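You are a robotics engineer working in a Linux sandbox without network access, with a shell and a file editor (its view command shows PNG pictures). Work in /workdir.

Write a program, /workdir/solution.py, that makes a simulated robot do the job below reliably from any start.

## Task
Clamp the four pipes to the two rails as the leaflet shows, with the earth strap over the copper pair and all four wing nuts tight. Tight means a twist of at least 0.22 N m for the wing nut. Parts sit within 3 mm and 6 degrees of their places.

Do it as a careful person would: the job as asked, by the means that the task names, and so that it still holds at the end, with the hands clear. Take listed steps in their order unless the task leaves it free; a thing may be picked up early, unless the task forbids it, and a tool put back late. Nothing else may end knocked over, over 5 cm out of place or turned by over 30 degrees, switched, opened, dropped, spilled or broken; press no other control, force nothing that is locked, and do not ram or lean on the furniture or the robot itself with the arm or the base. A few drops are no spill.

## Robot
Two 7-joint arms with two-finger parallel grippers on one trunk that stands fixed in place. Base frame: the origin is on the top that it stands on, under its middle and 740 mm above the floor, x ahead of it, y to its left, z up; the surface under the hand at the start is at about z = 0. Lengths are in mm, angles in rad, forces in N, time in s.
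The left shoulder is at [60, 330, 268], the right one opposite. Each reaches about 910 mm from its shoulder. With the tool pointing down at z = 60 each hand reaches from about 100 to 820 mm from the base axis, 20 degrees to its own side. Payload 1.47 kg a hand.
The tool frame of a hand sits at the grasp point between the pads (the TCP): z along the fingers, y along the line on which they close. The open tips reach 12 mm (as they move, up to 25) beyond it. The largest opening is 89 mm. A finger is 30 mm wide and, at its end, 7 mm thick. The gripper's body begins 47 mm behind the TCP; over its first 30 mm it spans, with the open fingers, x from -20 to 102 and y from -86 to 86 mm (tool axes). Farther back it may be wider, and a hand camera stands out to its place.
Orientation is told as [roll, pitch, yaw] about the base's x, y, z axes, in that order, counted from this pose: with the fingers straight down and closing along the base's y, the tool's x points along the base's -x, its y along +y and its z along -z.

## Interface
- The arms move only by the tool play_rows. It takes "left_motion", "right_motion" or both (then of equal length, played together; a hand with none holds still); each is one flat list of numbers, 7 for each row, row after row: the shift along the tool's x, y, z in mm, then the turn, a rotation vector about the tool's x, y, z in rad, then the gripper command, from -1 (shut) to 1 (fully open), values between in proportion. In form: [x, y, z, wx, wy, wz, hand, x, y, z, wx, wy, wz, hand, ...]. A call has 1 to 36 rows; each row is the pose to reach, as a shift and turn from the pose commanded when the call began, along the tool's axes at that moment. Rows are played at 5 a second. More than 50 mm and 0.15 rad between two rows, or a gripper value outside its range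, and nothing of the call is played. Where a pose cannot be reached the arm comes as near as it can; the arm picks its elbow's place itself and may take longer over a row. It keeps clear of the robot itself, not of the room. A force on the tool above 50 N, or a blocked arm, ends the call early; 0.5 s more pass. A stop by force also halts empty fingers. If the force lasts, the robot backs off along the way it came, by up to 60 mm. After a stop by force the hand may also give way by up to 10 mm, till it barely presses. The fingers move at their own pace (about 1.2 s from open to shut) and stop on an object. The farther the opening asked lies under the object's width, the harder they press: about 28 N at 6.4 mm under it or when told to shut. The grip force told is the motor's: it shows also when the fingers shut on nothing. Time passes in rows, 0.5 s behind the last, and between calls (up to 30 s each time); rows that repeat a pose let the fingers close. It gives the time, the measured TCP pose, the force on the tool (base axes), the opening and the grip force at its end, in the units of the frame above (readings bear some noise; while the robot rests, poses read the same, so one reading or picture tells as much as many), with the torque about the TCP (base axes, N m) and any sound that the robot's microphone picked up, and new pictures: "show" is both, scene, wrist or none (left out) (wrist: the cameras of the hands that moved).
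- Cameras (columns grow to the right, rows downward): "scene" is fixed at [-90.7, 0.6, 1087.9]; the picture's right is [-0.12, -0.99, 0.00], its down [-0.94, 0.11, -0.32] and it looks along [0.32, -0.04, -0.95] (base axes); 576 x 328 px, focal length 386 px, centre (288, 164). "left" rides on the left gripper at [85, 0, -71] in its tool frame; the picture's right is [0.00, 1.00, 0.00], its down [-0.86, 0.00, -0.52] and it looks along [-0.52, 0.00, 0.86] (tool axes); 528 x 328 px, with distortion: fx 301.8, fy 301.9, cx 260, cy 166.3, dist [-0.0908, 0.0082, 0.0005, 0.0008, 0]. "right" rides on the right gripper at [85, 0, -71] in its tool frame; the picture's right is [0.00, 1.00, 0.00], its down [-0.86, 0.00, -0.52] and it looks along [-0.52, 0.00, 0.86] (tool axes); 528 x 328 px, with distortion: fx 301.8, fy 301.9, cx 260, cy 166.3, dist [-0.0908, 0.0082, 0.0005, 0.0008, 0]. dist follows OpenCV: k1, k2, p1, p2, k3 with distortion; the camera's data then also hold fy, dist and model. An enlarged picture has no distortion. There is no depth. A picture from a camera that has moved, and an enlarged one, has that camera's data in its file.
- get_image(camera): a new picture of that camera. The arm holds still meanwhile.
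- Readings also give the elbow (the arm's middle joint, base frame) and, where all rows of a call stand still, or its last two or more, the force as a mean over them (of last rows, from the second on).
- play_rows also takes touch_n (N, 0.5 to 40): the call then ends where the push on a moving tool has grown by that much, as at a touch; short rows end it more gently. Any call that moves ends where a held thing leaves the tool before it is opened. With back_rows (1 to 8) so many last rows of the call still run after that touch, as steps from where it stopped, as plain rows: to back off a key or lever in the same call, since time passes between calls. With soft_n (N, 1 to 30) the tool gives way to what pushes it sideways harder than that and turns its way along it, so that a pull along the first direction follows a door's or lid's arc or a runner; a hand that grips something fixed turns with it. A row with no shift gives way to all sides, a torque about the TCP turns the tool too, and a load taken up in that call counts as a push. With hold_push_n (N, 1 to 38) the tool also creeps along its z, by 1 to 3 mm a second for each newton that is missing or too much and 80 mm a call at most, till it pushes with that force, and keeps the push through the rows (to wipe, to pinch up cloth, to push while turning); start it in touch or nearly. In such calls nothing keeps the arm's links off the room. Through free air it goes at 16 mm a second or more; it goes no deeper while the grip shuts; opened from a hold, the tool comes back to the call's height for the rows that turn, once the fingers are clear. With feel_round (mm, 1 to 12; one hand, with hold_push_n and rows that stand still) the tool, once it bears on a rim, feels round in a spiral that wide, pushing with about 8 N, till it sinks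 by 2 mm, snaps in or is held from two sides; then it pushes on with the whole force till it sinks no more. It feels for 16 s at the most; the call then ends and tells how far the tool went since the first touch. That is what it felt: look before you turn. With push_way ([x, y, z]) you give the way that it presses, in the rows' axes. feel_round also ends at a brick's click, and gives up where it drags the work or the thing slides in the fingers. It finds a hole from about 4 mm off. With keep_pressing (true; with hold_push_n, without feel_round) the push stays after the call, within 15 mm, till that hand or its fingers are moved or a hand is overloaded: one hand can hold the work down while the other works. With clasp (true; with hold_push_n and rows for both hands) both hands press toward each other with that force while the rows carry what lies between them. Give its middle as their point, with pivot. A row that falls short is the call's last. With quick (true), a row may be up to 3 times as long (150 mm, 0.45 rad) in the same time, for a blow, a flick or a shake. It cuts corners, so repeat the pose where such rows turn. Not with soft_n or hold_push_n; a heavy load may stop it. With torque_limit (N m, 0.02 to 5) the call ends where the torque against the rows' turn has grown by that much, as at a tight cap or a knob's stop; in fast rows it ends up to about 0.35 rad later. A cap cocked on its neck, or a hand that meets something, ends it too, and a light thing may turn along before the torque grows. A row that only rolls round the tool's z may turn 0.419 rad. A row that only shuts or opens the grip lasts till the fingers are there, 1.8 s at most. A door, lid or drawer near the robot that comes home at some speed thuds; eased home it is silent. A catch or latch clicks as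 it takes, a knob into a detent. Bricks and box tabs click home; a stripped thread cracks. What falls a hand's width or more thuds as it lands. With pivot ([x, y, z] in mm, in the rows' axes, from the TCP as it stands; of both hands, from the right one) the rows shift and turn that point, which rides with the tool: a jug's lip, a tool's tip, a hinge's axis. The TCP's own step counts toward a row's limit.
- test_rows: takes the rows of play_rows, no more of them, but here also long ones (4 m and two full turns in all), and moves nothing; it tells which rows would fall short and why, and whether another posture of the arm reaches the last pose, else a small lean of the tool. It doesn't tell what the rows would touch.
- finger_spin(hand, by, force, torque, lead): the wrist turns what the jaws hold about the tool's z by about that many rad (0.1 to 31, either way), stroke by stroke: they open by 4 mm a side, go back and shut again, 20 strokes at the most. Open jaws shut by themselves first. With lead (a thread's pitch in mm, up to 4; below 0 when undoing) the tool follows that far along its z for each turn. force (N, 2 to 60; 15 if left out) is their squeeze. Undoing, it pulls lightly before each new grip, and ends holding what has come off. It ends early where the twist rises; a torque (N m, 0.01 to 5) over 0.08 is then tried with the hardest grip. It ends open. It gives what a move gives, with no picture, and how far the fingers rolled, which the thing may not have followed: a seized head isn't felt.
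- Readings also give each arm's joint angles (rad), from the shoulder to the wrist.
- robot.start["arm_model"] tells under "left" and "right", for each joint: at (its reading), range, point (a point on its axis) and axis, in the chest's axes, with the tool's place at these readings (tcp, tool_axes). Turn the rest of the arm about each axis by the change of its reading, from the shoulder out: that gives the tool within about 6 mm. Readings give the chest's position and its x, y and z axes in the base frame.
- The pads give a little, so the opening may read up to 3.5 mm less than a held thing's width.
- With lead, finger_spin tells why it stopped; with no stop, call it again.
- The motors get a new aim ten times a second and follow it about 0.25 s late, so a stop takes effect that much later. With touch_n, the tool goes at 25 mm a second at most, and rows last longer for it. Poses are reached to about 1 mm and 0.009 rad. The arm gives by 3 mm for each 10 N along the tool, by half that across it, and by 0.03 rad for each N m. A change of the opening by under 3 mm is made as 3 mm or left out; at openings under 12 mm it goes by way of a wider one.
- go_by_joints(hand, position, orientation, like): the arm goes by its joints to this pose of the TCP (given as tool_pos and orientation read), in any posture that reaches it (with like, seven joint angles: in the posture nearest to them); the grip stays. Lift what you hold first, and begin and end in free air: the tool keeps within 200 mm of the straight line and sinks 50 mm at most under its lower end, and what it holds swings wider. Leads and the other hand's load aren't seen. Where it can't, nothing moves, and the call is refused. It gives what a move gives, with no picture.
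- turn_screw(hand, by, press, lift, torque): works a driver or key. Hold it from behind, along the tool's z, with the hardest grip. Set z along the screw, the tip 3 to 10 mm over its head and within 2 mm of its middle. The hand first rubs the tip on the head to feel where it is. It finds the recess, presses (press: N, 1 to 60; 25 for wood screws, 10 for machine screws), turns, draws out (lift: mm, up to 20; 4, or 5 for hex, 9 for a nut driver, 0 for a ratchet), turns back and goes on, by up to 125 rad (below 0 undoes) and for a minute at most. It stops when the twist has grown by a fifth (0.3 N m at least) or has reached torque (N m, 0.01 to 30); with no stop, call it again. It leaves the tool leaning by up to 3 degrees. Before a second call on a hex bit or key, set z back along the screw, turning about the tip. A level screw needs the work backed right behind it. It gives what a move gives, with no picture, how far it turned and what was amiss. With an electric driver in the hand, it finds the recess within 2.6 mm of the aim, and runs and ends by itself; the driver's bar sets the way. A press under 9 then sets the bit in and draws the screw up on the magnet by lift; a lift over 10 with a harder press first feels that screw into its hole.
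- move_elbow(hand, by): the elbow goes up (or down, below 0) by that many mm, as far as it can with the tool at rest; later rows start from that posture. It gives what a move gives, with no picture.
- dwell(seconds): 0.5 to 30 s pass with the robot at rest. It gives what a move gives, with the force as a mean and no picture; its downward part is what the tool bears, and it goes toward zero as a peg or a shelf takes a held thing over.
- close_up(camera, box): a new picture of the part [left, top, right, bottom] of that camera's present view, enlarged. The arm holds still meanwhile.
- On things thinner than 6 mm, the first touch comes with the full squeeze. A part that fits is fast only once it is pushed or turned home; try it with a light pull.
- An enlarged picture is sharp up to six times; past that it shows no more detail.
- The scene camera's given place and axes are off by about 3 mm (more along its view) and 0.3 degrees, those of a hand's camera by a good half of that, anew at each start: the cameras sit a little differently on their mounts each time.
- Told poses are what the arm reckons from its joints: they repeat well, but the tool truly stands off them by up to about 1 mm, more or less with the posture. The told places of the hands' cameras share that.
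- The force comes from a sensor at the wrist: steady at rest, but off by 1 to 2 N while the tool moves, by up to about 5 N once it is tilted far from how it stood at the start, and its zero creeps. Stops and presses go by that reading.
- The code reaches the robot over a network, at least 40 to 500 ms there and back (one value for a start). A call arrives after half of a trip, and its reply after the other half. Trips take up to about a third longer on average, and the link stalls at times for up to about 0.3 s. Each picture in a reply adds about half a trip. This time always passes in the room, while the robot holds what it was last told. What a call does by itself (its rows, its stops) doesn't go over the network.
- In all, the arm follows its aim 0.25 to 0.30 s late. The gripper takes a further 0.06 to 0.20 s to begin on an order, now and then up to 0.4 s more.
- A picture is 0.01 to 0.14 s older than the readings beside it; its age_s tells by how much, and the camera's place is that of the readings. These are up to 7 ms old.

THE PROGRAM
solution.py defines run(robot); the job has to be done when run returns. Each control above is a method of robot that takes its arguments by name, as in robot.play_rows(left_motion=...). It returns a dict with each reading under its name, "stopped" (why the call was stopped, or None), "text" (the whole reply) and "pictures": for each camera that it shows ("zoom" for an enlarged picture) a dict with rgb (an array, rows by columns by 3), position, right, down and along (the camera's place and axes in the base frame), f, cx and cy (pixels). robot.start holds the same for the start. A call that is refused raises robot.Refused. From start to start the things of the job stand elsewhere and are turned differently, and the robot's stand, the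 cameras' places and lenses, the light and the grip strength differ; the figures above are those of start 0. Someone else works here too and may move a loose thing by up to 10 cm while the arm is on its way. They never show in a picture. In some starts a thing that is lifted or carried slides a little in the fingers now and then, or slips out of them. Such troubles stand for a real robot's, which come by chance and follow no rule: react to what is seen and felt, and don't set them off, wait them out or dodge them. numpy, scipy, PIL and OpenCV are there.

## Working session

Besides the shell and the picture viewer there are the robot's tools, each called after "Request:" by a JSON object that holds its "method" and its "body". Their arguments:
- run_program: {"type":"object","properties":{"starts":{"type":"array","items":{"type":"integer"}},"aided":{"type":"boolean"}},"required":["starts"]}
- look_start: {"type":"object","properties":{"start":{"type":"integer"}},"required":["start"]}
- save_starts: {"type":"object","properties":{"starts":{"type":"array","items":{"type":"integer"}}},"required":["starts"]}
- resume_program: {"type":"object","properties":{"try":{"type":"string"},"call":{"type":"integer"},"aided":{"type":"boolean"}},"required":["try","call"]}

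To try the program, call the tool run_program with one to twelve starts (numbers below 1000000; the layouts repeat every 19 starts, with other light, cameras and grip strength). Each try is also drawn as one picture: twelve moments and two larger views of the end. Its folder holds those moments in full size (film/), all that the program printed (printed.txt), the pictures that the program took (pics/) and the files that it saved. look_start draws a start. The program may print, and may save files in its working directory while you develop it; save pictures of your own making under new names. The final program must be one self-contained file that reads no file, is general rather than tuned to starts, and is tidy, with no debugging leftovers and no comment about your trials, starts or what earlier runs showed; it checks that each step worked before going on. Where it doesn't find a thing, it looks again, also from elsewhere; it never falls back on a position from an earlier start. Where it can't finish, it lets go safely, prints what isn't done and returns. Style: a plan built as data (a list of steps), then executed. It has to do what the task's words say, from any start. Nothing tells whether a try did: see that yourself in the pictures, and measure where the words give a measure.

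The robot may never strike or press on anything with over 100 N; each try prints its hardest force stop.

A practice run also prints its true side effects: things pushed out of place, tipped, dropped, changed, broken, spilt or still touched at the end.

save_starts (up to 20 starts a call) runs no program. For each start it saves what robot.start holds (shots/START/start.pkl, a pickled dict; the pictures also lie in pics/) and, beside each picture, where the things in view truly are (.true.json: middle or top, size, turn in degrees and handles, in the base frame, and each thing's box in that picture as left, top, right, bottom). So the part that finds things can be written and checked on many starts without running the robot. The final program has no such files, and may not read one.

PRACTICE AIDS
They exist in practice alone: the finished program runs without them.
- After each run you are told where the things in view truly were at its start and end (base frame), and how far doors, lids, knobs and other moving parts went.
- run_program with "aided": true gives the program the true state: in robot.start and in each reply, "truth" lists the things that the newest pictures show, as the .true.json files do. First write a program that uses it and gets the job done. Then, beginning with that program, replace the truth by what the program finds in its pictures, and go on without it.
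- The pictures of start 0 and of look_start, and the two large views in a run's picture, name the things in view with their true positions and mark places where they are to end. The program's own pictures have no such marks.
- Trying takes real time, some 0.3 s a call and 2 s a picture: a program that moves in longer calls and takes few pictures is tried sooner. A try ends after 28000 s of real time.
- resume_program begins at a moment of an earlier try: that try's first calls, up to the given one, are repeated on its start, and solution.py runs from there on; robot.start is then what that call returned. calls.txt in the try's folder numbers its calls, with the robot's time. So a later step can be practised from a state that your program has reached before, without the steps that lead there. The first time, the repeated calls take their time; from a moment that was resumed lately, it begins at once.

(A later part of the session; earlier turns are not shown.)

```bash
cd /workdir; cat src/g_room.py; cat src/e_vision.py
```

```text
# ---------------------------------------------------------------------------------------------
# The room, and the ways of an arm through it
# ---------------------------------------------------------------------------------------------

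TALLEST, TABLE_DEPTH, LINK_RADIUS = 280, 735, 52


def lattice(xs, ys, zs, step):
    """Points that fill a box."""
    lines = [np.linspace(low, high, int(np.ceil(abs(high - low) / step)) + 1) for low, high in (xs, ys, zs)]
    return np.stack(np.meshgrid(*lines), -1).reshape(-1, 3)


@lru_cache(32)
def finger_points(opening, shut):
    """Points of the space that the fingers sweep as they shut from one opening to another."""
    tip, face = max(tip_length(opening), tip_length(shut)), opening / 2
    points = np.r_[lattice(span(15.5), (shut / 2, face + 7), (tip, tip), 3.5),
                   lattice(span(15.5), (face, face + 7), (tip - 30, tip - 10), 10),
                   lattice(span(8), (face + 10.5, face + 14), (tip - 10, tip - 10), 4),
                   lattice(span(14), (face + 8, face + 17), (tip - 42, tip - 42), 5)]
    return np.r_[points, points * (1, -1, 1)]


@lru_cache(32)
def body_points(opening):
    """Points on the gripper's links, its body and its camera."""
    return np.r_[lattice(span(6), span(53 + 0.36 * opening), (-47, -47), 7),
                 lattice((-20, 26), span(52), (-47, -47), 12), lattice(span(36), span(52), (-150, -100), 25),
                 lattice((69, 102), span(15), (-98, -67), 16), lattice((-55, -32), span(25), (-118, -82), 25)]


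def hand_gaps(chain, tools, opening):
    """How far the hand stays from the room that the robot keeps free around its columns."""
    balls = np.array([(80, 0, -89, 97), *((0, side * opening / 2, tip_length(opening) - 18, 126) for side in (1, -1)),
                      *((0, side * (45 + 0.3 * opening), -60, 91) for side in (1, -1))])
    (x, y, z), (ahead, aside, _) = np.moveaxis(moved(tools, balls[:, :3]), -1, 0), chain.shoulder
    return (np.linalg.norm([x - ahead, np.abs(y) - abs(aside), np.minimum(0, z - 110)], axis=0) - balls[:, 3]).min(-1)


def self_gaps(chain, joints, opening):
    """The same for the hand and the wrist together."""
    (tools, points, _), (ahead, aside, _) = chain.forward(joints), chain.shoulder
    own = np.linalg.norm(moved(tools, [(0, 0, -WRIST_LENGTH)])[:, 0, :2] - (ahead, aside), axis=1) - 155
    other = np.linalg.norm(points[:, 5, :2] - (ahead, -aside), axis=1) - 193
    return np.min([hand_gaps(chain, tools, opening), own, other], 0)


def upper_arm_gaps(chain, joints, points):
    """How far points stay from the upper arm, which juts out sideways at the shoulder."""
    _, pivots, axes = chain.forward(joints)
    along, aside, radii = np.array([(0, 0, 0.3, 0.6, 1), (0, 75, 65, 0, 0), (65, 65, 60, 55, 75)])[..., None]
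    balls = chain.shoulder + along * (pivots[:, 3:4] - chain.shoulder) + aside * axes[:, 1:2]
    return (np.linalg.norm(points[:, None] - balls[:, :, None], axis=-1) - radii).min((1, 2))


class Room:
    """What stands on the table: fixtures, loose parts, mounted parts, and clutter of unknown kind."""
    CELL, CORNER, CELLS = TopView.CELL / 2, TopView.CORNER, tuple(2 * n for n in TopView.CELLS)

    def __init__(self, shoulders):
        self.fixtures = [(MAST, shift()), *((COLUMN, shift(x, y)) for x, y, _ in shoulders)]
        self.loose, self.mounted = [], []
        self.clutter = np.full(TopView.CELLS, TALLEST)
        self.key = self.last_space = None

    def things(self, without=None):
        return self.fixtures + [(p.kind.shape, p.place) for p in self.loose + self.mounted if p is not without]

    def space(self, without=None):
        key = [(shape, place.tobytes()) for shape, place in self.things(without)], self.clutter.sum()
        if key != self.key:
            self.key, self.last_space = key, Space(self.heights(without))
        return self.last_space

    def heights(self, without):
        faces, canvas = [], np.zeros(self.CELLS, np.float32)
        for shape, place in self.things(without):
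            corners = moved(place, shape.corners)
            cells = np.round((corners[:, :2] - self.CORNER)[:, ::-1] / self.CELL * 8).astype(np.int32)
            tops = np.maximum.reduceat(corners[:, 2], shape.cuts[:-1])
            faces += [(float(tops[i]), cells[shape.cuts[i]:shape.cuts[i + 1]])
                      for i in np.flatnonzero(shape.normals @ place[2, :3] > 0.01)]
        for top, cells in sorted(faces, key=lambda face: face[0]):
            cv2.fillPoly(canvas, [cells], top, shift=3)
        canvas[int((TABLE_DEPTH - self.CORNER[0]) / self.CELL):] = 1000
        return np.maximum(canvas, np.kron(self.clutter, np.ones((2, 2))).astype(np.float32))


class Space:
    """Tells how far points and arms stay above the things in the room."""

    def __init__(self, heights):
        self.layers = {0: heights}

    def ground(self, points, margin=0):
        """The greatest height within the margin around each point."""
        cells = int(round(margin / Room.CELL))
        if cells not in self.layers:
            disc = cv2.getStructuringElement(cv2.MORPH_ELLIPSE, (2 * cells + 1,) * 2)
            self.layers[cells] = cv2.dilate(self.layers[0], disc)
        index = np.clip(np.round((points[..., :2] - Room.CORNER) / Room.CELL).astype(int), 0, np.array(Room.CELLS) - 1)
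        return self.layers[cells][index[..., 0], index[..., 1]]

    def lowest(self, points, margin):
        return np.min([self.ground(points + offset) for offset in lattice(span(margin), span(margin), (0, 0), 8)], 0)

    def headroom(self, tools, points, margin):
        points = moved(np.asarray(tools), points)
        return (points[..., 2] - self.ground(points, margin)).min(-1)

    def fits_hand(self, tools, opening, margin, headroom, load=None):
        fits = self.headroom(tools, finger_points(opening, opening), margin) > headroom
        if load is not None:
            fits &= self.headroom(tools, moved(load.place, load.kind.shape.points[::3]), margin) > headroom
        return fits & (self.headroom(tools, body_points(opening), max(margin, 6)) > max(headroom, 3))

    def fits_links(self, chain, joints):
        """Whether the flange, the two ends of the wrist and the forearm stay clear."""
        tools, points, axes = chain.forward(joints)
        elbow, wrist, across = points[:, 3:4], points[:, 5:6], 20 * axes[:, 5:6]
        centres = np.concatenate([moved(tools, [(0, 0, -190), (0, 0, -WRIST_LENGTH)]), wrist - across, wrist + across,
                                  (elbow + 2 * wrist) / 3], 1)
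        return (centres[..., 2] - self.ground(centres, LINK_RADIUS) > (45, 60, 100, 100, 70)).all(1)

    def reach(self, arm, tools, opening, margin, headroom, like=None):
        """Postures for these tool poses, and which of them the arm can take without touching anything."""
        tools = np.asarray(tools).reshape(-1, 4, 4)
        joints, able = np.zeros((len(tools), 7)), self.fits_hand(tools, opening, margin, headroom)
        if able.any():
            joints[able], reached = arm.chain.postures(tools[able], None if like is None else like[able])
            able[able] = (reached & self.fits_links(arm.chain, joints[able])
                          & (self_gaps(arm.chain, joints[able], opening) > -3))
        return joints, able

    def in_sight(self, eyes, target):
        rays = np.asarray(eyes) - target
        points = target + unit(rays)[:, None] * np.linspace(40, np.linalg.norm(rays, axis=1), 40).T[..., None]
        return (points[..., 2] > self.ground(points, 8)).all(1)


def home(joints):
    """A posture with the hand high up; if the wrist is turned over, one from which it can be turned back."""
    side = turned_over(joints)
    middle = (-0.3, 0, 2.3, 2.85 * side, 0.45) if side else (0.05, 0, 1.7, 0, 1.39)
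    return np.array([np.clip(joints[0], -2, 1.1), *middle, joints[6]])


def climb(arm, tool, joints, level):
    """Postures straight above a pose, up to that level; in short steps near a column, which a bowed way would touch."""
    height = level - tool[2, 3]
    if height < 15:
        return []
    count = 1 + int(height / 100) * int(hand_gaps(arm.chain, tool, arm.opening) < 30)
    postures, reached = arm.chain.solve([raised(tool, height * (i + 1) / count) for i in range(count)], [joints] * count)
    return list(postures[reached])


def routes(arm, goal, posture):
    """Lists of postures that lead to the goal: ever higher ones, also ahead of the mast or by the home circle."""
    ends, both = (arm.aim, goal), (arm.joints, posture)
    flips = [home(joints) for joints in both if turned_over(joints) and turned_over(arm.joints) != turned_over(posture)]
    for level in (0, 80, 120, 170, 230, 300, 360):
        rises, falls = climb(arm, arm.aim, arm.joints, level), climb(arm, goal, posture, level)[::-1]
        yield [*rises, *flips, *falls, posture]
        if level > 150 and min(end[0, 3] for end in ends) < 170:
            porches = [downward((max(190, end[0, 3]), end[1, 3], max(level, end[2, 3])), heading(end)) for end in ends]
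            (out, back), reached = arm.chain.solve(porches, ([arm.joints, *rises][-1], [*falls, posture][0]))
            yield [*rises, *[out] * int(reached[0]), *flips, *[back] * int(reached[1]), *falls, posture]
        if level > 150 or flips:
            yield [*rises, *map(home, both), *falls, posture]


def legs(chain, start, end):
    """The move split until each leg keeps near to its straight line, and postures all along it."""
    between_ends = np.linspace(start, end, int(np.abs(end - start).max() / 0.03) + 3)
    points = chain.forward(between_ends)[0][:, :3, 3]
    sink = min(points[0, 2], points[-1, 2]) - points[:, 2].min()
    if sink > 35 or np.linalg.norm(points - np.linspace(points[0], points[-1], len(points)), axis=1).max() > 160:
        middle = (start + end) / 2
        return legs(chain, start, middle)[0] + legs(chain, middle, end)[0], between_ends
    return [end], between_ends


def follow(arm, stops, goal):
    """Go from posture to posture; tells whether the robot found its way.

    It finds odd postures only from near by, so the way to them, and any way it has refused, is cut into short legs.
    """
    for count, stop in enumerate(stops, 1):
        origin, start, end = arm.aim, arm.joints, goal if count == len(stops) else arm.chain.forward(stop[None])[0][0]
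        short = np.linspace(start, stop, int(np.linalg.norm(stop - start) / 0.7) + 2)[1:]
        if (len(short) == 1 or max(abs(start[4]), abs(stop[4])) < 1) and arm.jump(end, stop):
            continue
        if arm.aim is not origin or len(short) == 1:
            return False
        refusals = 0
        for tool, joints in zip([*arm.chain.forward(short)[0][:-1], end], short):
            origin = arm.aim
            refusals = 0 if arm.jump(tool, joints) else refusals + 1 + (arm.aim is not origin or tool is end)
            if refusals > 1:
                return False
    return True


def travel(arm, space, goal, posture):
    """Take the arm through free air to the goal, by a roomy way if there is one; tells whether it got there."""
    def clearance(joints):
        tools, opening = arm.chain.forward(joints)[0], round(arm.opening)
        from_ends = np.minimum(*(np.linalg.norm(tools[:, :3, 3] - end[:3, 3], axis=1) for end in (arm.aim, goal)))
        grades = sum(space.fits_hand(tools, opening, *room, arm.load).astype(int) for room in ((4, 5), (8, 12), (16, 28)))
        grades = np.where((from_ends < 50) & (grades > 0), 3, grades) * space.fits_links(arm.chain, joints)
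        gaps = hand_gaps(arm.chain, tools, opening)
        grades *= gaps > min(-2, gaps[0], gaps[-1]) - 4
        if arm.load:
            points = moved(tools @ arm.load.place, arm.load.kind.shape.points[::5])
            grades *= np.minimum(upper_arm_gaps(arm.chain, joints, points),
                                 upper_arm_gaps(arm.other.chain, arm.other.joints[None], points)) > 12
        return np.where(from_ends < 12, 3, grades).min()

    def ways():
        narrow = []
        for route in routes(arm, goal, posture):
            pieces = [legs(arm.chain, a, b) for a, b in zip([arm.joints, *route], route)]
            grade = clearance(np.concatenate([piece[1] for piece in pieces]))
            stops = np.array([stop for piece in pieces for stop in piece[0]])
            if grade == 3:
                yield stops
            elif grade:
                narrow.append((grade, stops))
        yield from (stops for _, stops in sorted(narrow, key=lambda way: -way[0]))

    for _ in range(4):
        origin = arm.aim
        for stops in ways():
            if follow(arm, stops, goal):
                return True
            if arm.aim is not origin:
                break
        if arm.aim is origin and not slip_out(arm, space):
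            break
    return False


def slip_out(arm, space):
    """Feel the way up and outward from a cramped pose; tells whether the hand moved."""
    opening, origin, joints = round(arm.opening), arm.aim, arm.joints[None]
    if (space.fits_hand(origin, opening, 16, 28, arm.load) and space.fits_links(arm.chain, joints)[0]
            and self_gaps(arm.chain, joints, opening)[0] > 40):
        return False
    offsets = [(x, y, z) for x, y, z in product((0, 60, -60), (0, 60, -60), (30, 80))]
    paths = np.array([[shift(*np.multiply(offset, i / 8)) @ origin for i in range(1, 9)] for offset in offsets])
    ends, reached = arm.chain.solve(paths[:, -1], joints.repeat(len(paths), 0))
    rooms = sum(weight * space.fits_hand(paths, opening, *room, arm.load).sum(1)
                for weight, room in ((5, (0, 0)), (2, (4, 5)), (1, (16, 28))))
    rooms = rooms + np.minimum(60, self_gaps(arm.chain, ends, opening)) / 5 - 10 * ~reached
    for path in paths[np.argsort(-rooms, kind='stable')[:6]]:
        if arm.can(list(path)):
            arm.play(list(path), touch_n=4)
            break
    return distance(arm.aim, origin) > 10
# ---------------------------------------------------------------------------------------------
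# Fitting shapes to the edges in pictures
# ---------------------------------------------------------------------------------------------


def sample(image, pixels):
    flat = pixels.reshape(-1, pixels.shape[-2], 2).astype(np.float32)
    values = cv2.remap(image, flat, None, cv2.INTER_LINEAR, borderMode=cv2.BORDER_CONSTANT)
    return values.reshape(pixels.shape[:-1] + image.shape[2:])


def edge_tensor(picture):
    """Products of the slopes across and down, summed over brightness and two colour differences."""
    if not hasattr(picture, 'tensor'):
        red, green, blue = np.moveaxis(np.sqrt(picture.rgb.astype(np.float32) + 8) * 20, 2, 0)
        layers = np.dstack([cv2.GaussianBlur((red + green + blue) / 3, (0, 0), 0.8),
                            cv2.GaussianBlur(np.dstack([1.6 * (red - green), 1.2 * (blue - green)]), (0, 0), 1.2)])
        across, down = (cv2.Scharr(layers, cv2.CV_32F, *order) / 32 for order in ((1, 0), (0, 1)))
        picture.tensor = np.dstack([(across ** 2).sum(2), (across * down).sum(2), (down ** 2).sum(2)])
        picture.grain = max(0.6, float(np.sqrt(np.quantile(picture.tensor[..., 0] + picture.tensor[..., 2], 0.3))))
    return picture.tensor


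def edge_strength(tensor, normals):
    """The slope along the normals, less what speaks for an edge that runs another way."""
    x, y = normals[..., 0], normals[..., 1]
    along = tensor[..., 0] * x * x + 2 * tensor[..., 1] * x * y + tensor[..., 2] * y * y
    return np.sqrt(np.maximum(along, 0)) - 0.7 * np.sqrt(np.maximum(tensor[..., 0] + tensor[..., 2] - along, 0))


def image_normals(picture, points, tangents):
    along = unit(picture.pixels(points + 0.2 * tangents) - picture.pixels(points))
    return np.stack([-along[..., 1], along[..., 0]], -1)


def fingers(picture):
    return fingers_shape(round(picture.opening, 1)), picture.tool


@lru_cache(8)
def fingers_shape(opening):
    tip = tip_length(opening)
    return Shape([loft([rectangle(span(16), (side * (opening / 2 - 0.3), side * (opening / 2 + thick)), z)
                        for thick, z in ((8, tip + 0.7), (16, tip - 45), (45, tip - 46), (45, -60))], DARK)
                  for side in (1, -1)], 100)


def outline(picture, shape, place, others=()):
    """The shape's edge points that show in the picture: places, tangents and weights."""
    keep = shape.facing(moved(inverse(place), picture.eye))
    points, tangents = moved(place, shape.points[keep]), shape.tangents[keep] @ place[:3, :3].T
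    pixels = np.clip(np.round(picture.pixels(points)), 0, picture.size - 1).astype(int)
    shown = picture.contains(pixels, 3) & ~shape.hides(shape.draw(picture, place), place, points, pixels)
    for blocker, where in (fingers(picture), *others):
        shown &= ~blocker.hides(picture.cover(blocker, where), where, points, pixels)
    seen_length = np.linalg.norm(np.cross(tangents, unit(points - picture.eye)), axis=1)
    return points[shown], tangents[shown], (shape.weights[keep] * seen_length)[shown]


@dataclass
class Matches:
    """For each outline point: the gap (mm) to the best edge near it, that gap's direction, and its weight."""
    points: np.ndarray
    gaps: np.ndarray
    ways: np.ndarray
    votes: np.ndarray
    borne: float
    length: float

    def slopes(self, frame):
        """How the gaps close as the points shift along and turn about the frame's axes."""
        return np.c_[self.ways @ frame[:3, :3], np.cross(self.points - frame[:3, 3], self.ways) @ frame[:3, :3]]


def match_edges(picture, shape, place, reach, others=()):
    points, tangents, weights = outline(picture, shape, place, others)
    if len(points) < 6:
        return Matches(np.zeros((0, 3)), np.zeros(0), np.zeros((0, 3)), np.zeros(0), 0.0, 0.0)
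    normals, pixels, local = image_normals(picture, points, tangents), picture.pixels(points), picture.local(points)
    scale = picture.focal / local[:, 2]
    radius = max(2.0, reach * float(np.median(scale)))
    steps = np.arange(-np.ceil(radius) - 1, np.ceil(radius) + 2)
    tensor = sample(edge_tensor(picture), pixels[:, None] + steps[:, None] * normals[:, None])
    strength = edge_strength(tensor, normals[:, None])
    before, at, after = strength[:, :-2], strength[:, 1:-1], strength[:, 2:]
    trust = np.where((at >= before) & (at > after), np.maximum(at - picture.grain, 0), 0)
    trust = trust / (trust + 2.5 * picture.grain)
    best = np.arange(len(points)), np.argmax(trust * np.exp(-0.7 * (steps[1:-1] / radius) ** 2), 1)
    bend = 2 * at[best] - before[best] - after[best] + 1e-6
    gaps = steps[1:-1][best[1]] + np.clip(0.5 * (after[best] - before[best]) / bend, -0.5, 0.5)
    ways = np.c_[normals, -(normals * local[:, :2]).sum(1) / local[:, 2]] @ picture.camera[:3, :3].T
    votes = weights * trust[best] / (1 + (2.5 * gaps / radius) ** 2) * (scale / radius) ** 2
    borne = weights * np.minimum(1, 2 * trust[best]) * (np.abs(gaps) < 0.75 * radius)
    return Matches(points, gaps / scale, ways, votes, borne.sum(), weights.sum())


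def stiffness(slack):
    return 1 / np.r_[slack[:3], np.radians(slack[3:])] ** 2


def improve(state, springs, slopes, matches):
    """One least-squares step for a state that springs pull toward zero."""
    slopes = np.concatenate(slopes)
    gaps, votes = np.concatenate([m.gaps for m in matches]), np.concatenate([m.votes for m in matches])
    return state + np.linalg.solve(slopes.T @ (slopes * votes[:, None]) + np.diag(springs),
                                   slopes.T @ (gaps * votes) - springs * state)


def support(matches):
    return sum(m.borne for m in matches) / (sum(m.length for m in matches) + 1e-9)


def fit(pictures, shape, place, slack, reach=4.0, axes=np.eye(3), others=()):
    """Move the shape onto the pictures' edges; slack tells how far it may shift and turn in these axes.

    Gives the pose and the share of its outline that edges bear out.
    """
    frame, state, start = pose(moved(place, shape.middle), axes), np.zeros(6), place
    for window in np.geomspace(reach, 0.4, 7):
        matches = [match_edges(picture, shape, place, window, others) for picture in pictures]
        here = pose(moved(place, shape.middle), axes)
        state = improve(state, stiffness(slack), [m.slopes(here) for m in matches], matches)
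        place = frame @ nudge(state) @ inverse(frame) @ start
    return place, support(matches)


def calibrate(pictures, shape, place):
    """How a camera sits on its mount, and the shape's pose, from pictures taken from several sides."""
    state, start = np.zeros(12), place
    springs = np.r_[stiffness((20, 20, 0.1, 0.02, 0.02, 5)), stiffness((0.3, 0.3, 0.3, 0.04, 0.04, 0.04))]
    for window in np.geomspace(4, 0.5, 10):
        for picture in pictures:
            picture.camera = picture.told @ nudge(state[6:])
        matches = [match_edges(picture, shape, place, window) for picture in pictures]
        slopes = [np.c_[m.slopes(place), -m.slopes(picture.camera)] for m, picture in zip(matches, pictures)]
        state = improve(state, springs, slopes, matches)
        place = start @ nudge(state[:6])
    return nudge(state[6:]), place, support(matches)


def find_stud_end(picture, tip):
    """The middle of the flat end of a stud near this point, and the share of its rim that shows."""
    offsets = np.array([(x, y, 0) for x, y in product(np.arange(-3.5, 3.51, 0.125), repeat=2)])
    tensor, trusts = edge_tensor(picture), []
    for radius, z in ((3.15, 0), (4, -0.9)):
        rim = circle(radius, 0, 0, z)
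        normals = image_normals(picture, tip + rim, np.cross(rim, (0, 0, 1)) / radius)
        strength = edge_strength(sample(tensor, picture.pixels(tip + offsets[:, None] + rim)), normals).clip(0)
        trusts.append((strength / (strength + 4 * picture.grain)).mean(1))
    best = np.argmax(trusts[0] + 0.4 * trusts[1])
    return tip + offsets[best], trusts[0][best]
```

```bash
cd /workdir; cat src/h_grasp.py; cat src/d_shapes.py
```

```text
# ---------------------------------------------------------------------------------------------
# Choosing grasps and places to put things down
# ---------------------------------------------------------------------------------------------


@dataclass(eq=False)
class Grip:
    """A way to pinch a part, in the part's axes.

    The finger tips go as far as bite below its top; at least overlap of the pads must bear on it.
    A touchy grip suffers more when the hand leans.
    """
    across: tuple
    width: float
    bite: float
    overlap: float
    spare: float = 16
    slides: tuple = (0,)
    centre: tuple = None
    cost: float = 0.0
    touchy: float = 1.0

    @property
    def opening(self):
        return min(FULL_OPENING, self.width + self.spare)

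    def middle(self, kind):
        return kind.shape.middle if self.centre is None else np.array(self.centre)


def block_grips(kind, bite):
    length, width, height = kind.shape.high - kind.shape.low
    grips = [Grip((0, 1, 0), width, bite, 7, slides=(0, 16, -16)), Grip((0, 0, 1), height, 14, 7)]
    return grips + [Grip((1, 0, 0), length, bite, 7, cost=2.5)] * int(length < 80)


def pipe_grips(radius):
    return [Grip((0, 1, 0), 2 * radius, radius + 6, 5, spare=9, slides=(0, 20, -20))]


WING_FLATS = Grip((0, 1, 0), 4, 9.5, 7, spare=20)
WING_TIPS = Grip((1, 0, 0), 39, 17, 2.5, spare=9, slides=(0, 7, -7), centre=(0, 0, 19.5), touchy=2.7)
FINGER_BACK, FINGER_EDGES = (Grip((0, 1, 0), width, 17, 0, spare=0) for width in (0, 15))
GRIPS = {
    SMALL_SADDLE: block_grips(SMALL_SADDLE, 14), LARGE_SADDLE: block_grips(LARGE_SADDLE, 16),
    SMALL_TOP: block_grips(SMALL_TOP, 9.5), LARGE_TOP: block_grips(LARGE_TOP, 10),
    HOT_PIPE: pipe_grips(11), COLD_PIPE: pipe_grips(11), WASTE_PIPE: pipe_grips(16),
    STRAP: [Grip((0, 1, 0), 22, 13, 7, slides=(0, 10, -10)), Grip((0, 0, 1), 12, 13, 7, centre=(0, 0, 14))],
    NUT: [WING_FLATS, WING_TIPS, Grip((0, 0, 1), 21, 17, 2, spare=10, slides=(0, 5, -5), cost=10),
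          *(Grip((side * 0.66, 0, -0.75), 31.7, 17, 2, 9, (0, 7, -7), (-side * 3.3, 0, 11.2), 6) for side in (1, -1))]}
PITCHES, ROLLS = (0, 10, -10, 20, -20, 30, -30, 45, -45), (0, 10, -10, 20, -20, 30, -30)
PUSHERS = [*product([FINGER_BACK], (90, -90), (0, -15)), *product([FINGER_EDGES], (0, 180), (0, 15, 30))]
PUSH_GAP, PUSH_LOSS = 5, 15
LOOK_RAY = np.array([-np.sin(np.radians(25)), 0, np.cos(np.radians(25))])


@dataclass(eq=False)
class Grasp:
    """The tool's pose at a part, and either the part's pose in the shut fingers or the way it is pushed."""
    grip: Grip
    tool: np.ndarray
    held: np.ndarray
    cost: float
    push: tuple = (0, 0, 0)
    arm: Arm = None
    posture: np.ndarray = None
    direct: bool = False

    @property
    def before(self):
        return self.tool @ shift(z=-self.grip.bite - 18)

    @property
    def path(self):
        poses = self.arm.aim, self.before, self.tool, shift(*self.push) @ self.tool
        return [step for start, goal in zip(poses, poses[1:]) for step in self.arm.line(goal, start=start)]


@dataclass(eq=False)
class Load:
    """What a hand holds, with its pose in the tool, which is a guess if it turned as the fingers shut."""
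    kind: Kind
    place: np.ndarray
    grip: Grip
    known: bool = True


def plain_hold(kind):
    """A part as it lies in the fingers when it was taken upright, from straight above."""
    grip = GRIPS[kind][0]
    return Load(kind, inverse(downward((0, 0, kind.shape.high[2] - grip.bite + tip_length(grip.width)), 0)), grip)


def look_pose(tool, shape, place):
    """A tool pose, turned like the given one, from which the camera has the whole part in view."""
    seen = CAMERA[:3, 3] + max(190, 2.7 * shape.radius) * LOOK_RAY
    return pose(moved(place, shape.middle) - tool[:3, :3] @ seen, tool[:3, :3])


def overlaps(tools, part, grip):
    """How far the pads reach over the part, on the side where it is least."""
    points, depths = part.kind.shape.points, []
    for side in (1, -1):
        touched = points[side * (points - grip.middle(part.kind)) @ grip.across > grip.width / 2 - 1.2]
        local = moved(np.linalg.inv(tools) @ part.place, touched)
        depths.append(np.where(np.abs(local[..., 0]) < 14.5, tip_length(grip.width) - local[..., 2], -9).max(1))
    return np.minimum(*depths)


def pinched(tool, part, grip):
    """The part's pose in the tool, once the pads have turned it square and brought it to the middle."""
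    held = inverse(tool) @ part.place
    centre, across = moved(held, grip.middle(part.kind)), held[:3, :3] @ grip.across
    axis = np.cross(across, (0, np.sign(across[1]), 0))
    return nudge(np.r_[centre * (1, 0, 1), unit(axis) * np.arcsin(np.linalg.norm(axis))]) @ shift(*-centre) @ held


def grasps(space, part):
    """The grasps at which the hand has room, whichever arm takes them."""
    points, found = moved(part.place, part.kind.shape.points), []
    for grip in GRIPS[part.kind]:
        across = part.place[:3, :3] @ grip.across
        slope = np.degrees(np.arcsin(across[2].clip(-1, 1)))
        choices = np.array([choice for choice in product((0, 180), grip.slides, PITCHES, ROLLS)
                            if abs(choice[3] - slope) < 27])
        if not len(choices):
            continue
        frame = shift(*moved(part.place, grip.middle(part.kind))[:2]) @ turn('z', np.degrees(np.arctan2(-across[0], across[1])))
        along = moved(inverse(frame), points)[:, 0]
        tops = {slide: min(points[:, 2].max(), points[np.abs(along - slide) < 14.5, 2].max(initial=0) + 1)
                for slide in grip.slides}
        deep = shift(z=grip.bite / 2 - tip_length(grip.width))
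        tools = np.array([frame @ shift(slide, 0, tops[slide] - grip.bite / 2) @ turn('x', roll)
                          @ downward((0, 0, 0), flip, pitch) @ deep for flip, slide, pitch, roll in choices])
        askew = np.abs(choices[:, 3] - (slope - np.clip(slope, -12, 12)))
        costs = grip.cost + np.abs(choices) @ (0, 1 / 14, grip.touchy / 12, grip.touchy / 10) + 0.3 * grip.touchy * askew
        best = np.full(len(choices), np.inf)
        lifts = np.zeros(len(choices))
        for margin, tightness in ((4, 0), (2, 1), (0, 7)):
            lift = np.maximum(0, 0.8 - space.headroom(tools, finger_points(grip.opening, grip.width), margin))
            lifted = np.array([raised(tool, height) for tool, height in zip(tools, lift)])
            overlap = overlaps(lifted, part, grip)
            cost = np.where(overlap >= grip.overlap, costs + tightness + 3 * grip.overlap / overlap.clip(1), np.inf)
            lifts, best = np.where(cost < best, lift, lifts), np.minimum(cost, best)
        for i in np.flatnonzero(np.isfinite(best)):
            tool = raised(tools[i], lifts[i])
            found.append(Grasp(grip, tool, pinched(tool, part, grip), best[i]))
    return found


def awkwardness(space, arms, outlines):
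    """A cost for how hard a part is to take from each of these places, given as the corners of the part."""
    middles = outlines.mean(1)
    cramped = sum(cost * (space.ground(outlines, margin).max(1) > height)
                  for margin, height, cost in ((8, 0, 4), (18, 0, 3), (30, 20, 3), (60, 40, 3)))
    radii = np.min([[arm.radius(middle) for middle in middles] for arm in arms], 0)
    return (cramped + np.interp(radii, (70, 100, 150, 200, 260, 560, 700), (40, 16, 7, 3, 0, 0, 6))
            + np.interp(middles[:, 0], (0, 120), (8, 0)))


def push_cost(part):
    """The least that it costs to push a part and then to take it."""
    return 8 if part.place[2, 2] > 0.9 else 13 if part.kind is NUT else 21


def pushers(height):
    """Ways to set the fingers against a part of this height that lies ahead along x; with their grips and costs."""
    for (grip, flip, ahead), aside in product(PUSHERS, range(-45, 46, 15)):
        axes = turn('y', ahead) @ turn('x', aside) @ downward((0, 0, 0), flip)
        x, y, z = moved(axes, finger_points(grip.width, grip.width)).T
        front, side = x[z < z.min() + height + 3].max(), y[z < z.min() + 7].mean()
        for off in (0, 6, -6) if not aside else (0, -4 * np.sign(aside)):
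            cost = (ahead / 17) ** 2 + abs(aside) / 10 + abs(off) / 2
            yield grip, shift(-PUSH_GAP - front, off - side, 1.5 - z.min()) @ axes, cost


def pushes(space, arms, part):
    """Strokes of the fingers that slide a part along the table to where it is easier to take."""
    corners = moved(part.place, part.kind.shape.points[::2])
    bottom, height = corners[:, 2].min(), np.ptp(corners[:, 2])
    lengths, settings, found = np.arange(0, 191, 10), list(pushers(height)), []
    for bearing in heading(part.place) + np.arange(0, 360, 15):
        frame = shift(*part.middle[:2]) @ turn('z', bearing)
        slides = lengths[:, None] * frame[:3, 0]
        sunk = (space.ground(corners + slides[:, None]) > corners[:, 2] + 1).mean(1)
        free = np.cumprod(sunk < sunk[0] + 0.02) > 0
        awkward = awkwardness(space, arms, corners + np.maximum(0, lengths - PUSH_LOSS)[:, None, None] * frame[:3, 0])
        astray = np.max([awkwardness(space, arms, corners + (slides + side * frame[:3, 1])[:, None]) for side in (20, -20)], 0)
        costs = (push_cost(part) + awkward + 10 * (awkward > awkward[0] - 3) + lengths / 150
                 + np.maximum.accumulate((astray - awkward[0]).clip(0) * (lengths > 10)) / 4)
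        costs = np.where(lengths < 40, np.inf, costs)[free]
        rear = frame @ shift(moved(inverse(frame), corners)[:, 0].min(), 0, bottom)
        for grip, setting, cost in settings if np.isfinite(costs).any() else ():
            tool, tips = rear @ setting, finger_points(grip.width, grip.width)
            if space.headroom(tool, tips, 2) < 1.5 - 0.3 * height:
                continue
            path = np.array([shift(*slide) @ tool for slide in slides[free]])
            lifts = np.maximum.accumulate(np.maximum(0, 1.5 - space.headroom(path, tips, 2)))
            able = (lifts < 0.3 * height) & (space.headroom(path, body_points(grip.width), 6) > 3)
            totals = np.where(np.cumprod(able), costs + lifts / 2 + cost, np.inf)
            found += [Grasp(grip, raised(tool, lifts[i]), None, totals[i], slides[i] + PUSH_GAP * frame[:3, 0])
                      for i in {totals[:count].argmin() for count in (6, 11, 20)} if np.isfinite(totals[i])]
    return found


def strain(arm, joints, opening):
    """A cost for postures that are far folded or stretched, near the end of the wrist's roll, or near a column."""
    wrists = moved(arm.chain.forward(joints)[0], [(0, 0, -WRIST_LENGTH)])[:, 0]
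    radii = np.linalg.norm(wrists[:, :2] - arm.chain.shoulder[:2], axis=1)
    return (np.interp(radii, (190, 260, 560, 700), (1.5, 0, 0, 2)) + np.interp(abs(joints[:, 6]), (1.6, 3), (0, 1))
            + np.interp(self_gaps(arm.chain, joints, opening), (-3, 6, 40), (3, 1, 0)) + 2 * abs(turned_over(joints)))


def within_reach(arm, space, part, options):
    """Those of the grasps that this arm can look at and come to, with the arm's strain in their cost."""
    kept = []
    for grip in {option.grip for option in options}:
        some = [option for option in options if option.grip is grip]
        tools = np.array([option.tool for option in some])
        looks = np.array([look_pose(tool, part.kind.shape, part.place) for tool in tools])
        joints, able = space.reach(arm, tools, grip.opening, 0, 0.5)
        for back in (12, 30, 55):
            able &= space.fits_hand(tools @ shift(z=-back), grip.opening, 0, 0.5)
        able[able] = space.reach(arm, looks[able], grip.opening, 6, 8, joints[able])[1]
        if some[0].held is None:
            ends = np.array([shift(*option.push) @ option.tool for option in some])
            able[able] = space.reach(arm, ends[able], grip.opening, 0, 0.5, joints[able])[1]
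        costs = strain(arm, joints, grip.opening)
        kept += [replace(some[i], arm=arm, posture=joints[i], cost=some[i].cost + costs[i]) for i in np.flatnonzero(able)]
    return kept


def righting(kind, place):
    """Turns in which a part may be put down, the best first, with a cost for how far from upright it then lies.

    A part that is let go tipped falls over by itself.
    """
    def either_way(axis, angle, cost):
        return [(turn(axis, side * angle), cost) for side in (1, -1)]

    as_it_is = pose(axes=settled(kind, place)[:3, :3])
    if kind is NUT:
        return [*(way for tip in (0, 24, 28, 32, 36, 40) for way in either_way('x', tip, max(0, tip - 30) / 5)), (as_it_is, 8)]
    ways = [(np.eye(4), 0), *(way for tip in (30, 34, 38) for way in either_way('x', tip, tip / 3 - 8))]
    ways += either_way('x', 126, 9) * (kind is STRAP)
    return [*ways, *either_way('y', 90, 8) * int(abs(place[2, 0]) < 0.7 and kind.rests is BLOCK_RESTS), (as_it_is, 16)]


def set_down_pose(load, rest):
    """The tool's pose when the load is over the origin, in this turn and as low as the hand can open; and its height."""
    place, grip = rest @ shift(*-load.kind.shape.middle), load.grip
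    tool = raised(place, -moved(place, load.kind.shape.corners)[:, 2].min()) @ inverse(load.place)
    height = max(0, 3 - moved(tool, body_points(grip.opening))[:, 2].min(),
                 -0.5 - moved(tool, finger_points(grip.opening, grip.width))[:, 2].min())
    return raised(tool, height), height


def ways_down(load, place):
    """Tool poses that put a load, which was taken in this pose, on the table at the origin; with their costs."""
    ways = [(cost, *set_down_pose(load, rest)) for rest, cost in righting(load.kind, place)]
    return [(cost + height / 4 + max(0, lean(tool) - 45) / 30, tool) for cost, tool, height in ways
            if lean(tool) < 73 and height <= (0 if load.kind is NUT else 15)]


def set_down_poses(arm, space, tool, user):
    """That tool pose at free spots which the user arm reaches well, the best first."""
    load = arm.load
    spots = lattice((160, 560), span(720, arm.chain.shoulder[1]), (0, 0), 40)
    spots = spots[(space.ground(spots, load.kind.shape.radius + 36) == 0) & (np.abs(spots[:, 1]) < 1000)]
    costs = np.array([np.interp(user.radius(spot), (150, 300, 520, 700), (9, 0, 0, 4))
                      + np.interp(arm.radius(spot), (150, 300, 520, 700), (5, 0, 0, 2))
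                      + np.interp(spot[0], (160, 320), (3, 0))
                      + np.linalg.norm(spot - arm.aim[:3, 3]) / 400 for spot in spots])
    best = np.argsort(costs)[:30]
    tools = np.array([shift(*spots[i]) @ turn('z', yaw) @ tool for i in best for yaw in range(0, 360, 30)])
    joints, able = space.reach(arm, [raised(tool, 6) for tool in tools], load.grip.opening, 12, 3)
    costs = np.repeat(costs[best], 12) + strain(arm, joints, load.grip.opening) + np.abs(joints - arm.joints).sum(1) / 7
    costs += np.interp(np.abs(joints[:, 6]), (0.4, 0.7), (1, 0))
    return [tools[i] for i in np.argsort(costs) if able[i]]
# ---------------------------------------------------------------------------------------------
# Shapes of the things
# ---------------------------------------------------------------------------------------------

MAT, BLUE, DARK, METAL, COPPER, YELLOW, RED, OTHER = range(8)


@dataclass
class Solid:
    faces: list
    paint: int
    outlined: bool = True


def loft(rings, paint, outlined=True):
    """The closed body through equally long rings of corners."""
    rings = np.array(rings, float)
    faces = [rings[0][::-1], rings[-1]]
    for low, high in zip(rings, rings[1:]):
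        faces += [np.array([low[i - 1], low[i], high[i], high[i - 1]]) for i in range(len(low))]
    if sum(face[0] @ area_vector(face) for face in faces) < 0:
        faces = [face[::-1] for face in faces]
    return Solid(faces, paint, outlined)


def area_vector(face):
    return np.cross(face, np.roll(face, -1, 0)).sum(0) / 2


def prism(outline, width, paint):
    """An outline in x and z, drawn out along y."""
    return loft([[(x, y, z) for x, z in outline] for y in (-width / 2, width / 2)], paint)


def rectangle(xs, ys, z):
    return np.array([(xs[0], ys[0], z), (xs[1], ys[0], z), (xs[1], ys[1], z), (xs[0], ys[1], z)], float)


def block(xs, ys, zs, paint, outlined=True):
    return loft([rectangle(xs, ys, z) for z in zs], paint, outlined)


def circle(radius, x, y, z):
    angles = np.arange(24) * np.pi / 12
    return np.c_[x + radius * np.cos(angles), y + radius * np.sin(angles), np.full(24, z)]


def lathe(profile, paint, place=np.eye(4)):
    return loft([moved(place, circle(radius, 0, 0, z)) for radius, z in profile], paint)


def mark(outline):
    """A flat outline on a face, such as the rim of a hole."""
    return Solid([outline], OTHER)


def span(half, middle=0.0):
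    return middle - half, middle + half


class Shape:
    """Faces of a body, and points along every edge that can show in a picture."""

    def __init__(self, solids, spacing):
        bodies = [solid for solid in solids if len(solid.faces) > 1]
        faces = [face for solid in bodies for face in solid.faces]
        self.paints = np.array([solid.paint for solid in bodies for _ in solid.faces])
        self.corners = np.concatenate(faces)
        self.cuts = np.cumsum([0] + [len(face) for face in faces])
        self.normals = unit(np.array([area_vector(face) for face in faces]))
        self.middles = np.array([face.mean(0) for face in faces])
        self.low, self.high = self.corners.min(0), self.corners.max(0)
        self.middle, self.radius = (self.low + self.high) / 2, np.linalg.norm(self.high - self.low) / 2
        samples = [sample for solid in solids if solid.outlined for sample in self.edge_samples(solid, spacing)]
        self.points, self.tangents, self.sides, self.sharp, self.weights = map(np.array, zip(*samples))

    @staticmethod
    def edge_samples(solid, spacing):
        owners = {}
        for face in solid.faces:
            for start, end in zip(face, np.roll(face, -1, 0)):
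                owners[(*start, *end)] = unit(area_vector(face))
        for key, first in owners.items():
            start, end, twin = np.array(key[:3]), np.array(key[3:]), key[3:] + key[:3]
            second = owners.get(twin, first)
            sharp = twin not in owners or first @ second < 0.8
            if (twin in owners and twin < key) or not (sharp or np.cross(first, second) @ (end - start) > 0):
                continue
            length = np.linalg.norm(end - start)
            count = int(np.ceil(length / spacing))
            for i in range(count):
                yield start + (end - start) * (i + 0.5) / count, unit(end - start), (first, second), sharp, length / count

    def facing(self, eyes):
        """Which edge points show from eyes (in the shape's axes), if nothing lies in between."""
        front = np.einsum('nsk,...nk->...ns', self.sides, eyes[..., None, :] - self.points) > 0
        return (front[..., 0] ^ front[..., 1]) | (self.sharp & front[..., 0])

    def draw(self, picture, place):
        """The number of the face at each pixel, or -1."""
        eye = moved(inverse(place), picture.eye)
        corners = moved(place, self.corners)
        pixels = np.round(np.clip(picture.pixels(corners), -4e4, 4e4) * 8).astype(np.int32)
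        ahead = np.minimum.reduceat(picture.local(corners)[:, 2], self.cuts[:-1]) > 5
        front = np.flatnonzero(ahead & (((eye - self.middles) * self.normals).sum(1) > 0))
        canvas = np.full(picture.size[::-1], -1, np.int32)
        for i in front[np.argsort(-np.linalg.norm(self.middles[front] - eye, axis=1))]:
            cv2.fillPoly(canvas, [pixels[self.cuts[i]:self.cuts[i + 1]]], int(i), shift=3)
        return canvas

    def hides(self, drawing, place, points, pixels):
        """Which of the points lie behind the shape."""
        faces = drawing[pixels[:, 1], pixels[:, 0]]
        return (faces >= 0) & (((moved(inverse(place), points) - self.middles[faces]) * self.normals[faces]).sum(1) < -0.4)


def grooved(length, offset, radius, back, land, axis):
    """Outline of a clamp half: a flat back, and two grooves whose axes lie beyond the lands."""
    reach = np.arccos(abs(axis - land) / radius)
    arcs = [(side * offset - radius * np.sin(a), axis + np.sign(back - axis) * radius * np.cos(a))
            for side in (1, -1) for a in np.linspace(-reach, reach, 9)]
    return [(-length / 2, back), (length / 2, back), (length / 2, land), *arcs, (-length / 2, land)]


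KEY_DEPTH = 4


def saddle_shape(length, height, offset, radius, paint):
    keys = [loft([rectangle(span(10.5 - inset, side * length / 4), span(10.5 - inset), z)
                  for inset, z in ((1.7, 0), (0, KEY_DEPTH))], paint) for side in (1, -1)]
    return Shape([prism(grooved(length, offset, radius, KEY_DEPTH, height, height + 1.2), 30, paint), *keys,
                  mark(circle(4.8, 0, 0, height)), mark(circle(4.8, 0, 0, KEY_DEPTH)[::-1])], 2.5)


def top_shape(length, height, offset, radius, paint):
    return Shape([prism(grooved(length, offset, radius, height - 2.8, 0, -0.5), 30, paint),
                  block(span(length / 2 - 2), span(14.8), (height - 2.8, height), METAL),
                  mark(circle(4.8, 0, 0, height)), mark(circle(4.8, 0, 0, 0)[::-1])], 2.5)


def nut_shape():
    wing = [(7.8, 3.3), (13.8, 5.6), (18.8, 12.5), (19.2, 18.1), (16.1, 21.1), (11.2, 19), (6.3, 10.5)]
    return Shape([lathe([(8.5, 0), (6.9, 10.4)], METAL), *(prism([(s * x, z) for x, z in wing], 4, METAL) for s in (1, -1)),
                  mark(circle(4.35, 0, 0, 10.4)), mark(circle(4.35, 0, 0, 0)[::-1])], 1.2)


def strap_shape():
    legs = [prism([(s * 76, 0), (s * 76, 2), (s * 30, 2), (s * 22, 14), (s * 21, 13), (s * 29, 0)], 20.5, COPPER)
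            for s in (1, -1)]
    sleeve = loft([rectangle(span(22.5 - inset), span(11 - inset), z) for inset, z in
                   ((3, 8), (0.9, 8.9), (0, 11), (0, 17), (0.9, 19.1), (3, 20))], YELLOW)
    return Shape([*legs, sleeve, mark(circle(5.15, 65, 0, 2)), mark(circle(5.15, -65, 0, 2))], 2.5)


def pipe_shape(radius, paint, cap):
    along = turn('y', 90)
    return Shape([lathe([(radius, -87), (radius, 87)], paint, along),
                  *(lathe([(radius + 0.7, s * 87), (radius + 0.7, s * 100)], cap, along) for s in (1, -1))], 4)


RAILS, RAIL_TOP = (-65, 65), 24
LEAFLET_LEAN, STRAP_THICKNESS = 140, 2
SMALL_STUD, LARGE_STUD = (62.2, 80.3), (-56, 88.7)
STUD_TIPS = [(x, y, tip) for y, tip in (SMALL_STUD, LARGE_STUD) for x in RAILS]


def stud_solids(tips):
    return [lathe([(4, RAIL_TOP - 2), (4, z)], METAL, shift(x, y)) for x, y, z in tips]


def plate_shape():
    solids = [block(span(95), span(150), (0, 3), OTHER)]
    for x in RAILS:
        for lip in (x - 15.85, x + 15.85):
            solids += [block(span(4.65, lip), span(130), (3, RAIL_TOP), METAL, outlined=False),
                       mark(rectangle(span(4.65, lip), span(130), RAIL_TOP))]
        solids.append(block(span(11.2, x), span(130), (3, 5), METAL, outlined=False))
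    return Shape([*solids, *stud_solids(STUD_TIPS), *(mark(circle(4, 0, y, 4)) for y in span(140))], 4)


def rack_shape():
    return Shape([block(span(75), span(118.5), (0, 6), COPPER)], 4)


def leaflet_shape():
    """A folded card; its origin is the middle of the front edge, and x points into it."""
    front = np.array([(0, 210, 0), (0, -210, 0), (LEAFLET_LEAN, -210, 265), (LEAFLET_LEAN, 210, 265)])
    steps = [block((LEAFLET_LEAN * z / 265, 195), span(210), (z, z + 10), OTHER, False) for z in range(0, 265, 10)]
    return Shape([mark(front), block((0, 1), span(1), (-2, -1), OTHER, False)], 8), Shape([*steps, mark(front)], 100)


@dataclass(eq=False)
class Kind:
    """A kind of loose part: how it looks, how it can lie, and across what it can be gripped."""
    name: str
    shape: Shape
    patch: tuple
    rests: tuple
    anchor: tuple = None
    ground: float = 0.0

    def resting(self, index):
        """The pose in which it lies on z = 0 with its middle over the origin."""
        tilted = turn(*self.rests[index]) @ shift(*-self.shape.middle)
        return shift(z=-moved(tilted, self.shape.corners)[:, 2].min()) @ tilted


BLOCK_RESTS = ('x', 0), ('x', 90), ('x', 180), ('y', 90)
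NUT_RESTS = ('x', 100), ('x', 113), ('x', 0), ('zx', (10, 100)), ('zx', (-10, 100))
SMALL_SADDLE = Kind('small saddle', saddle_shape(76, 22, 21, 11.3, BLUE), (BLUE, 500, 4500), BLOCK_RESTS)
LARGE_SADDLE = Kind('large saddle', saddle_shape(96, 27, 26, 16.3, DARK), (DARK, 600, 6500), BLOCK_RESTS)
SMALL_TOP = Kind('small top', top_shape(76, 21, 21, 11.3, BLUE), (METAL, 1200, 3600), BLOCK_RESTS)
LARGE_TOP = Kind('large top', top_shape(96, 26, 26, 16.3, DARK), (METAL, 1600, 4600), BLOCK_RESTS)
HOT_PIPE = Kind('hot pipe', pipe_shape(11, COPPER, RED), (RED, 120, 1200), (('x', 0),), (93, 0, 5), 5.3)
COLD_PIPE = Kind('cold pipe', pipe_shape(11, COPPER, BLUE), (BLUE, 120, 1200), (('x', 0),), (93, 0, 5), 5.3)
WASTE_PIPE = Kind('waste pipe', pipe_shape(16, OTHER, METAL), (METAL, 3500, 9500), (('x', 0),), None, 5.3)
PIPES = HOT_PIPE, COLD_PIPE, WASTE_PIPE
STRAP = Kind('earth strap', strap_shape(), (YELLOW, 150, 1800), (('x', 0), ('x', 90), ('x', 180)))
NUT = Kind('wing nut', nut_shape(), (METAL, 40, 900), NUT_RESTS)
PLATE, RACK, STUDS = plate_shape(), rack_shape(), Shape(stud_solids(STUD_TIPS), 2)
COLUMN = Shape([lathe([(63, 0), (63, 10)], METAL), lathe([(50, 10), (50, 330)], METAL)], 100)
MAST = Shape([lathe([(47, 0), (47, 105)], METAL), lathe([(35, 105), (35, 700)], DARK, turn('y', -12))], 100)
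LEAFLET_FRONT, LEAFLET = leaflet_shape()
```

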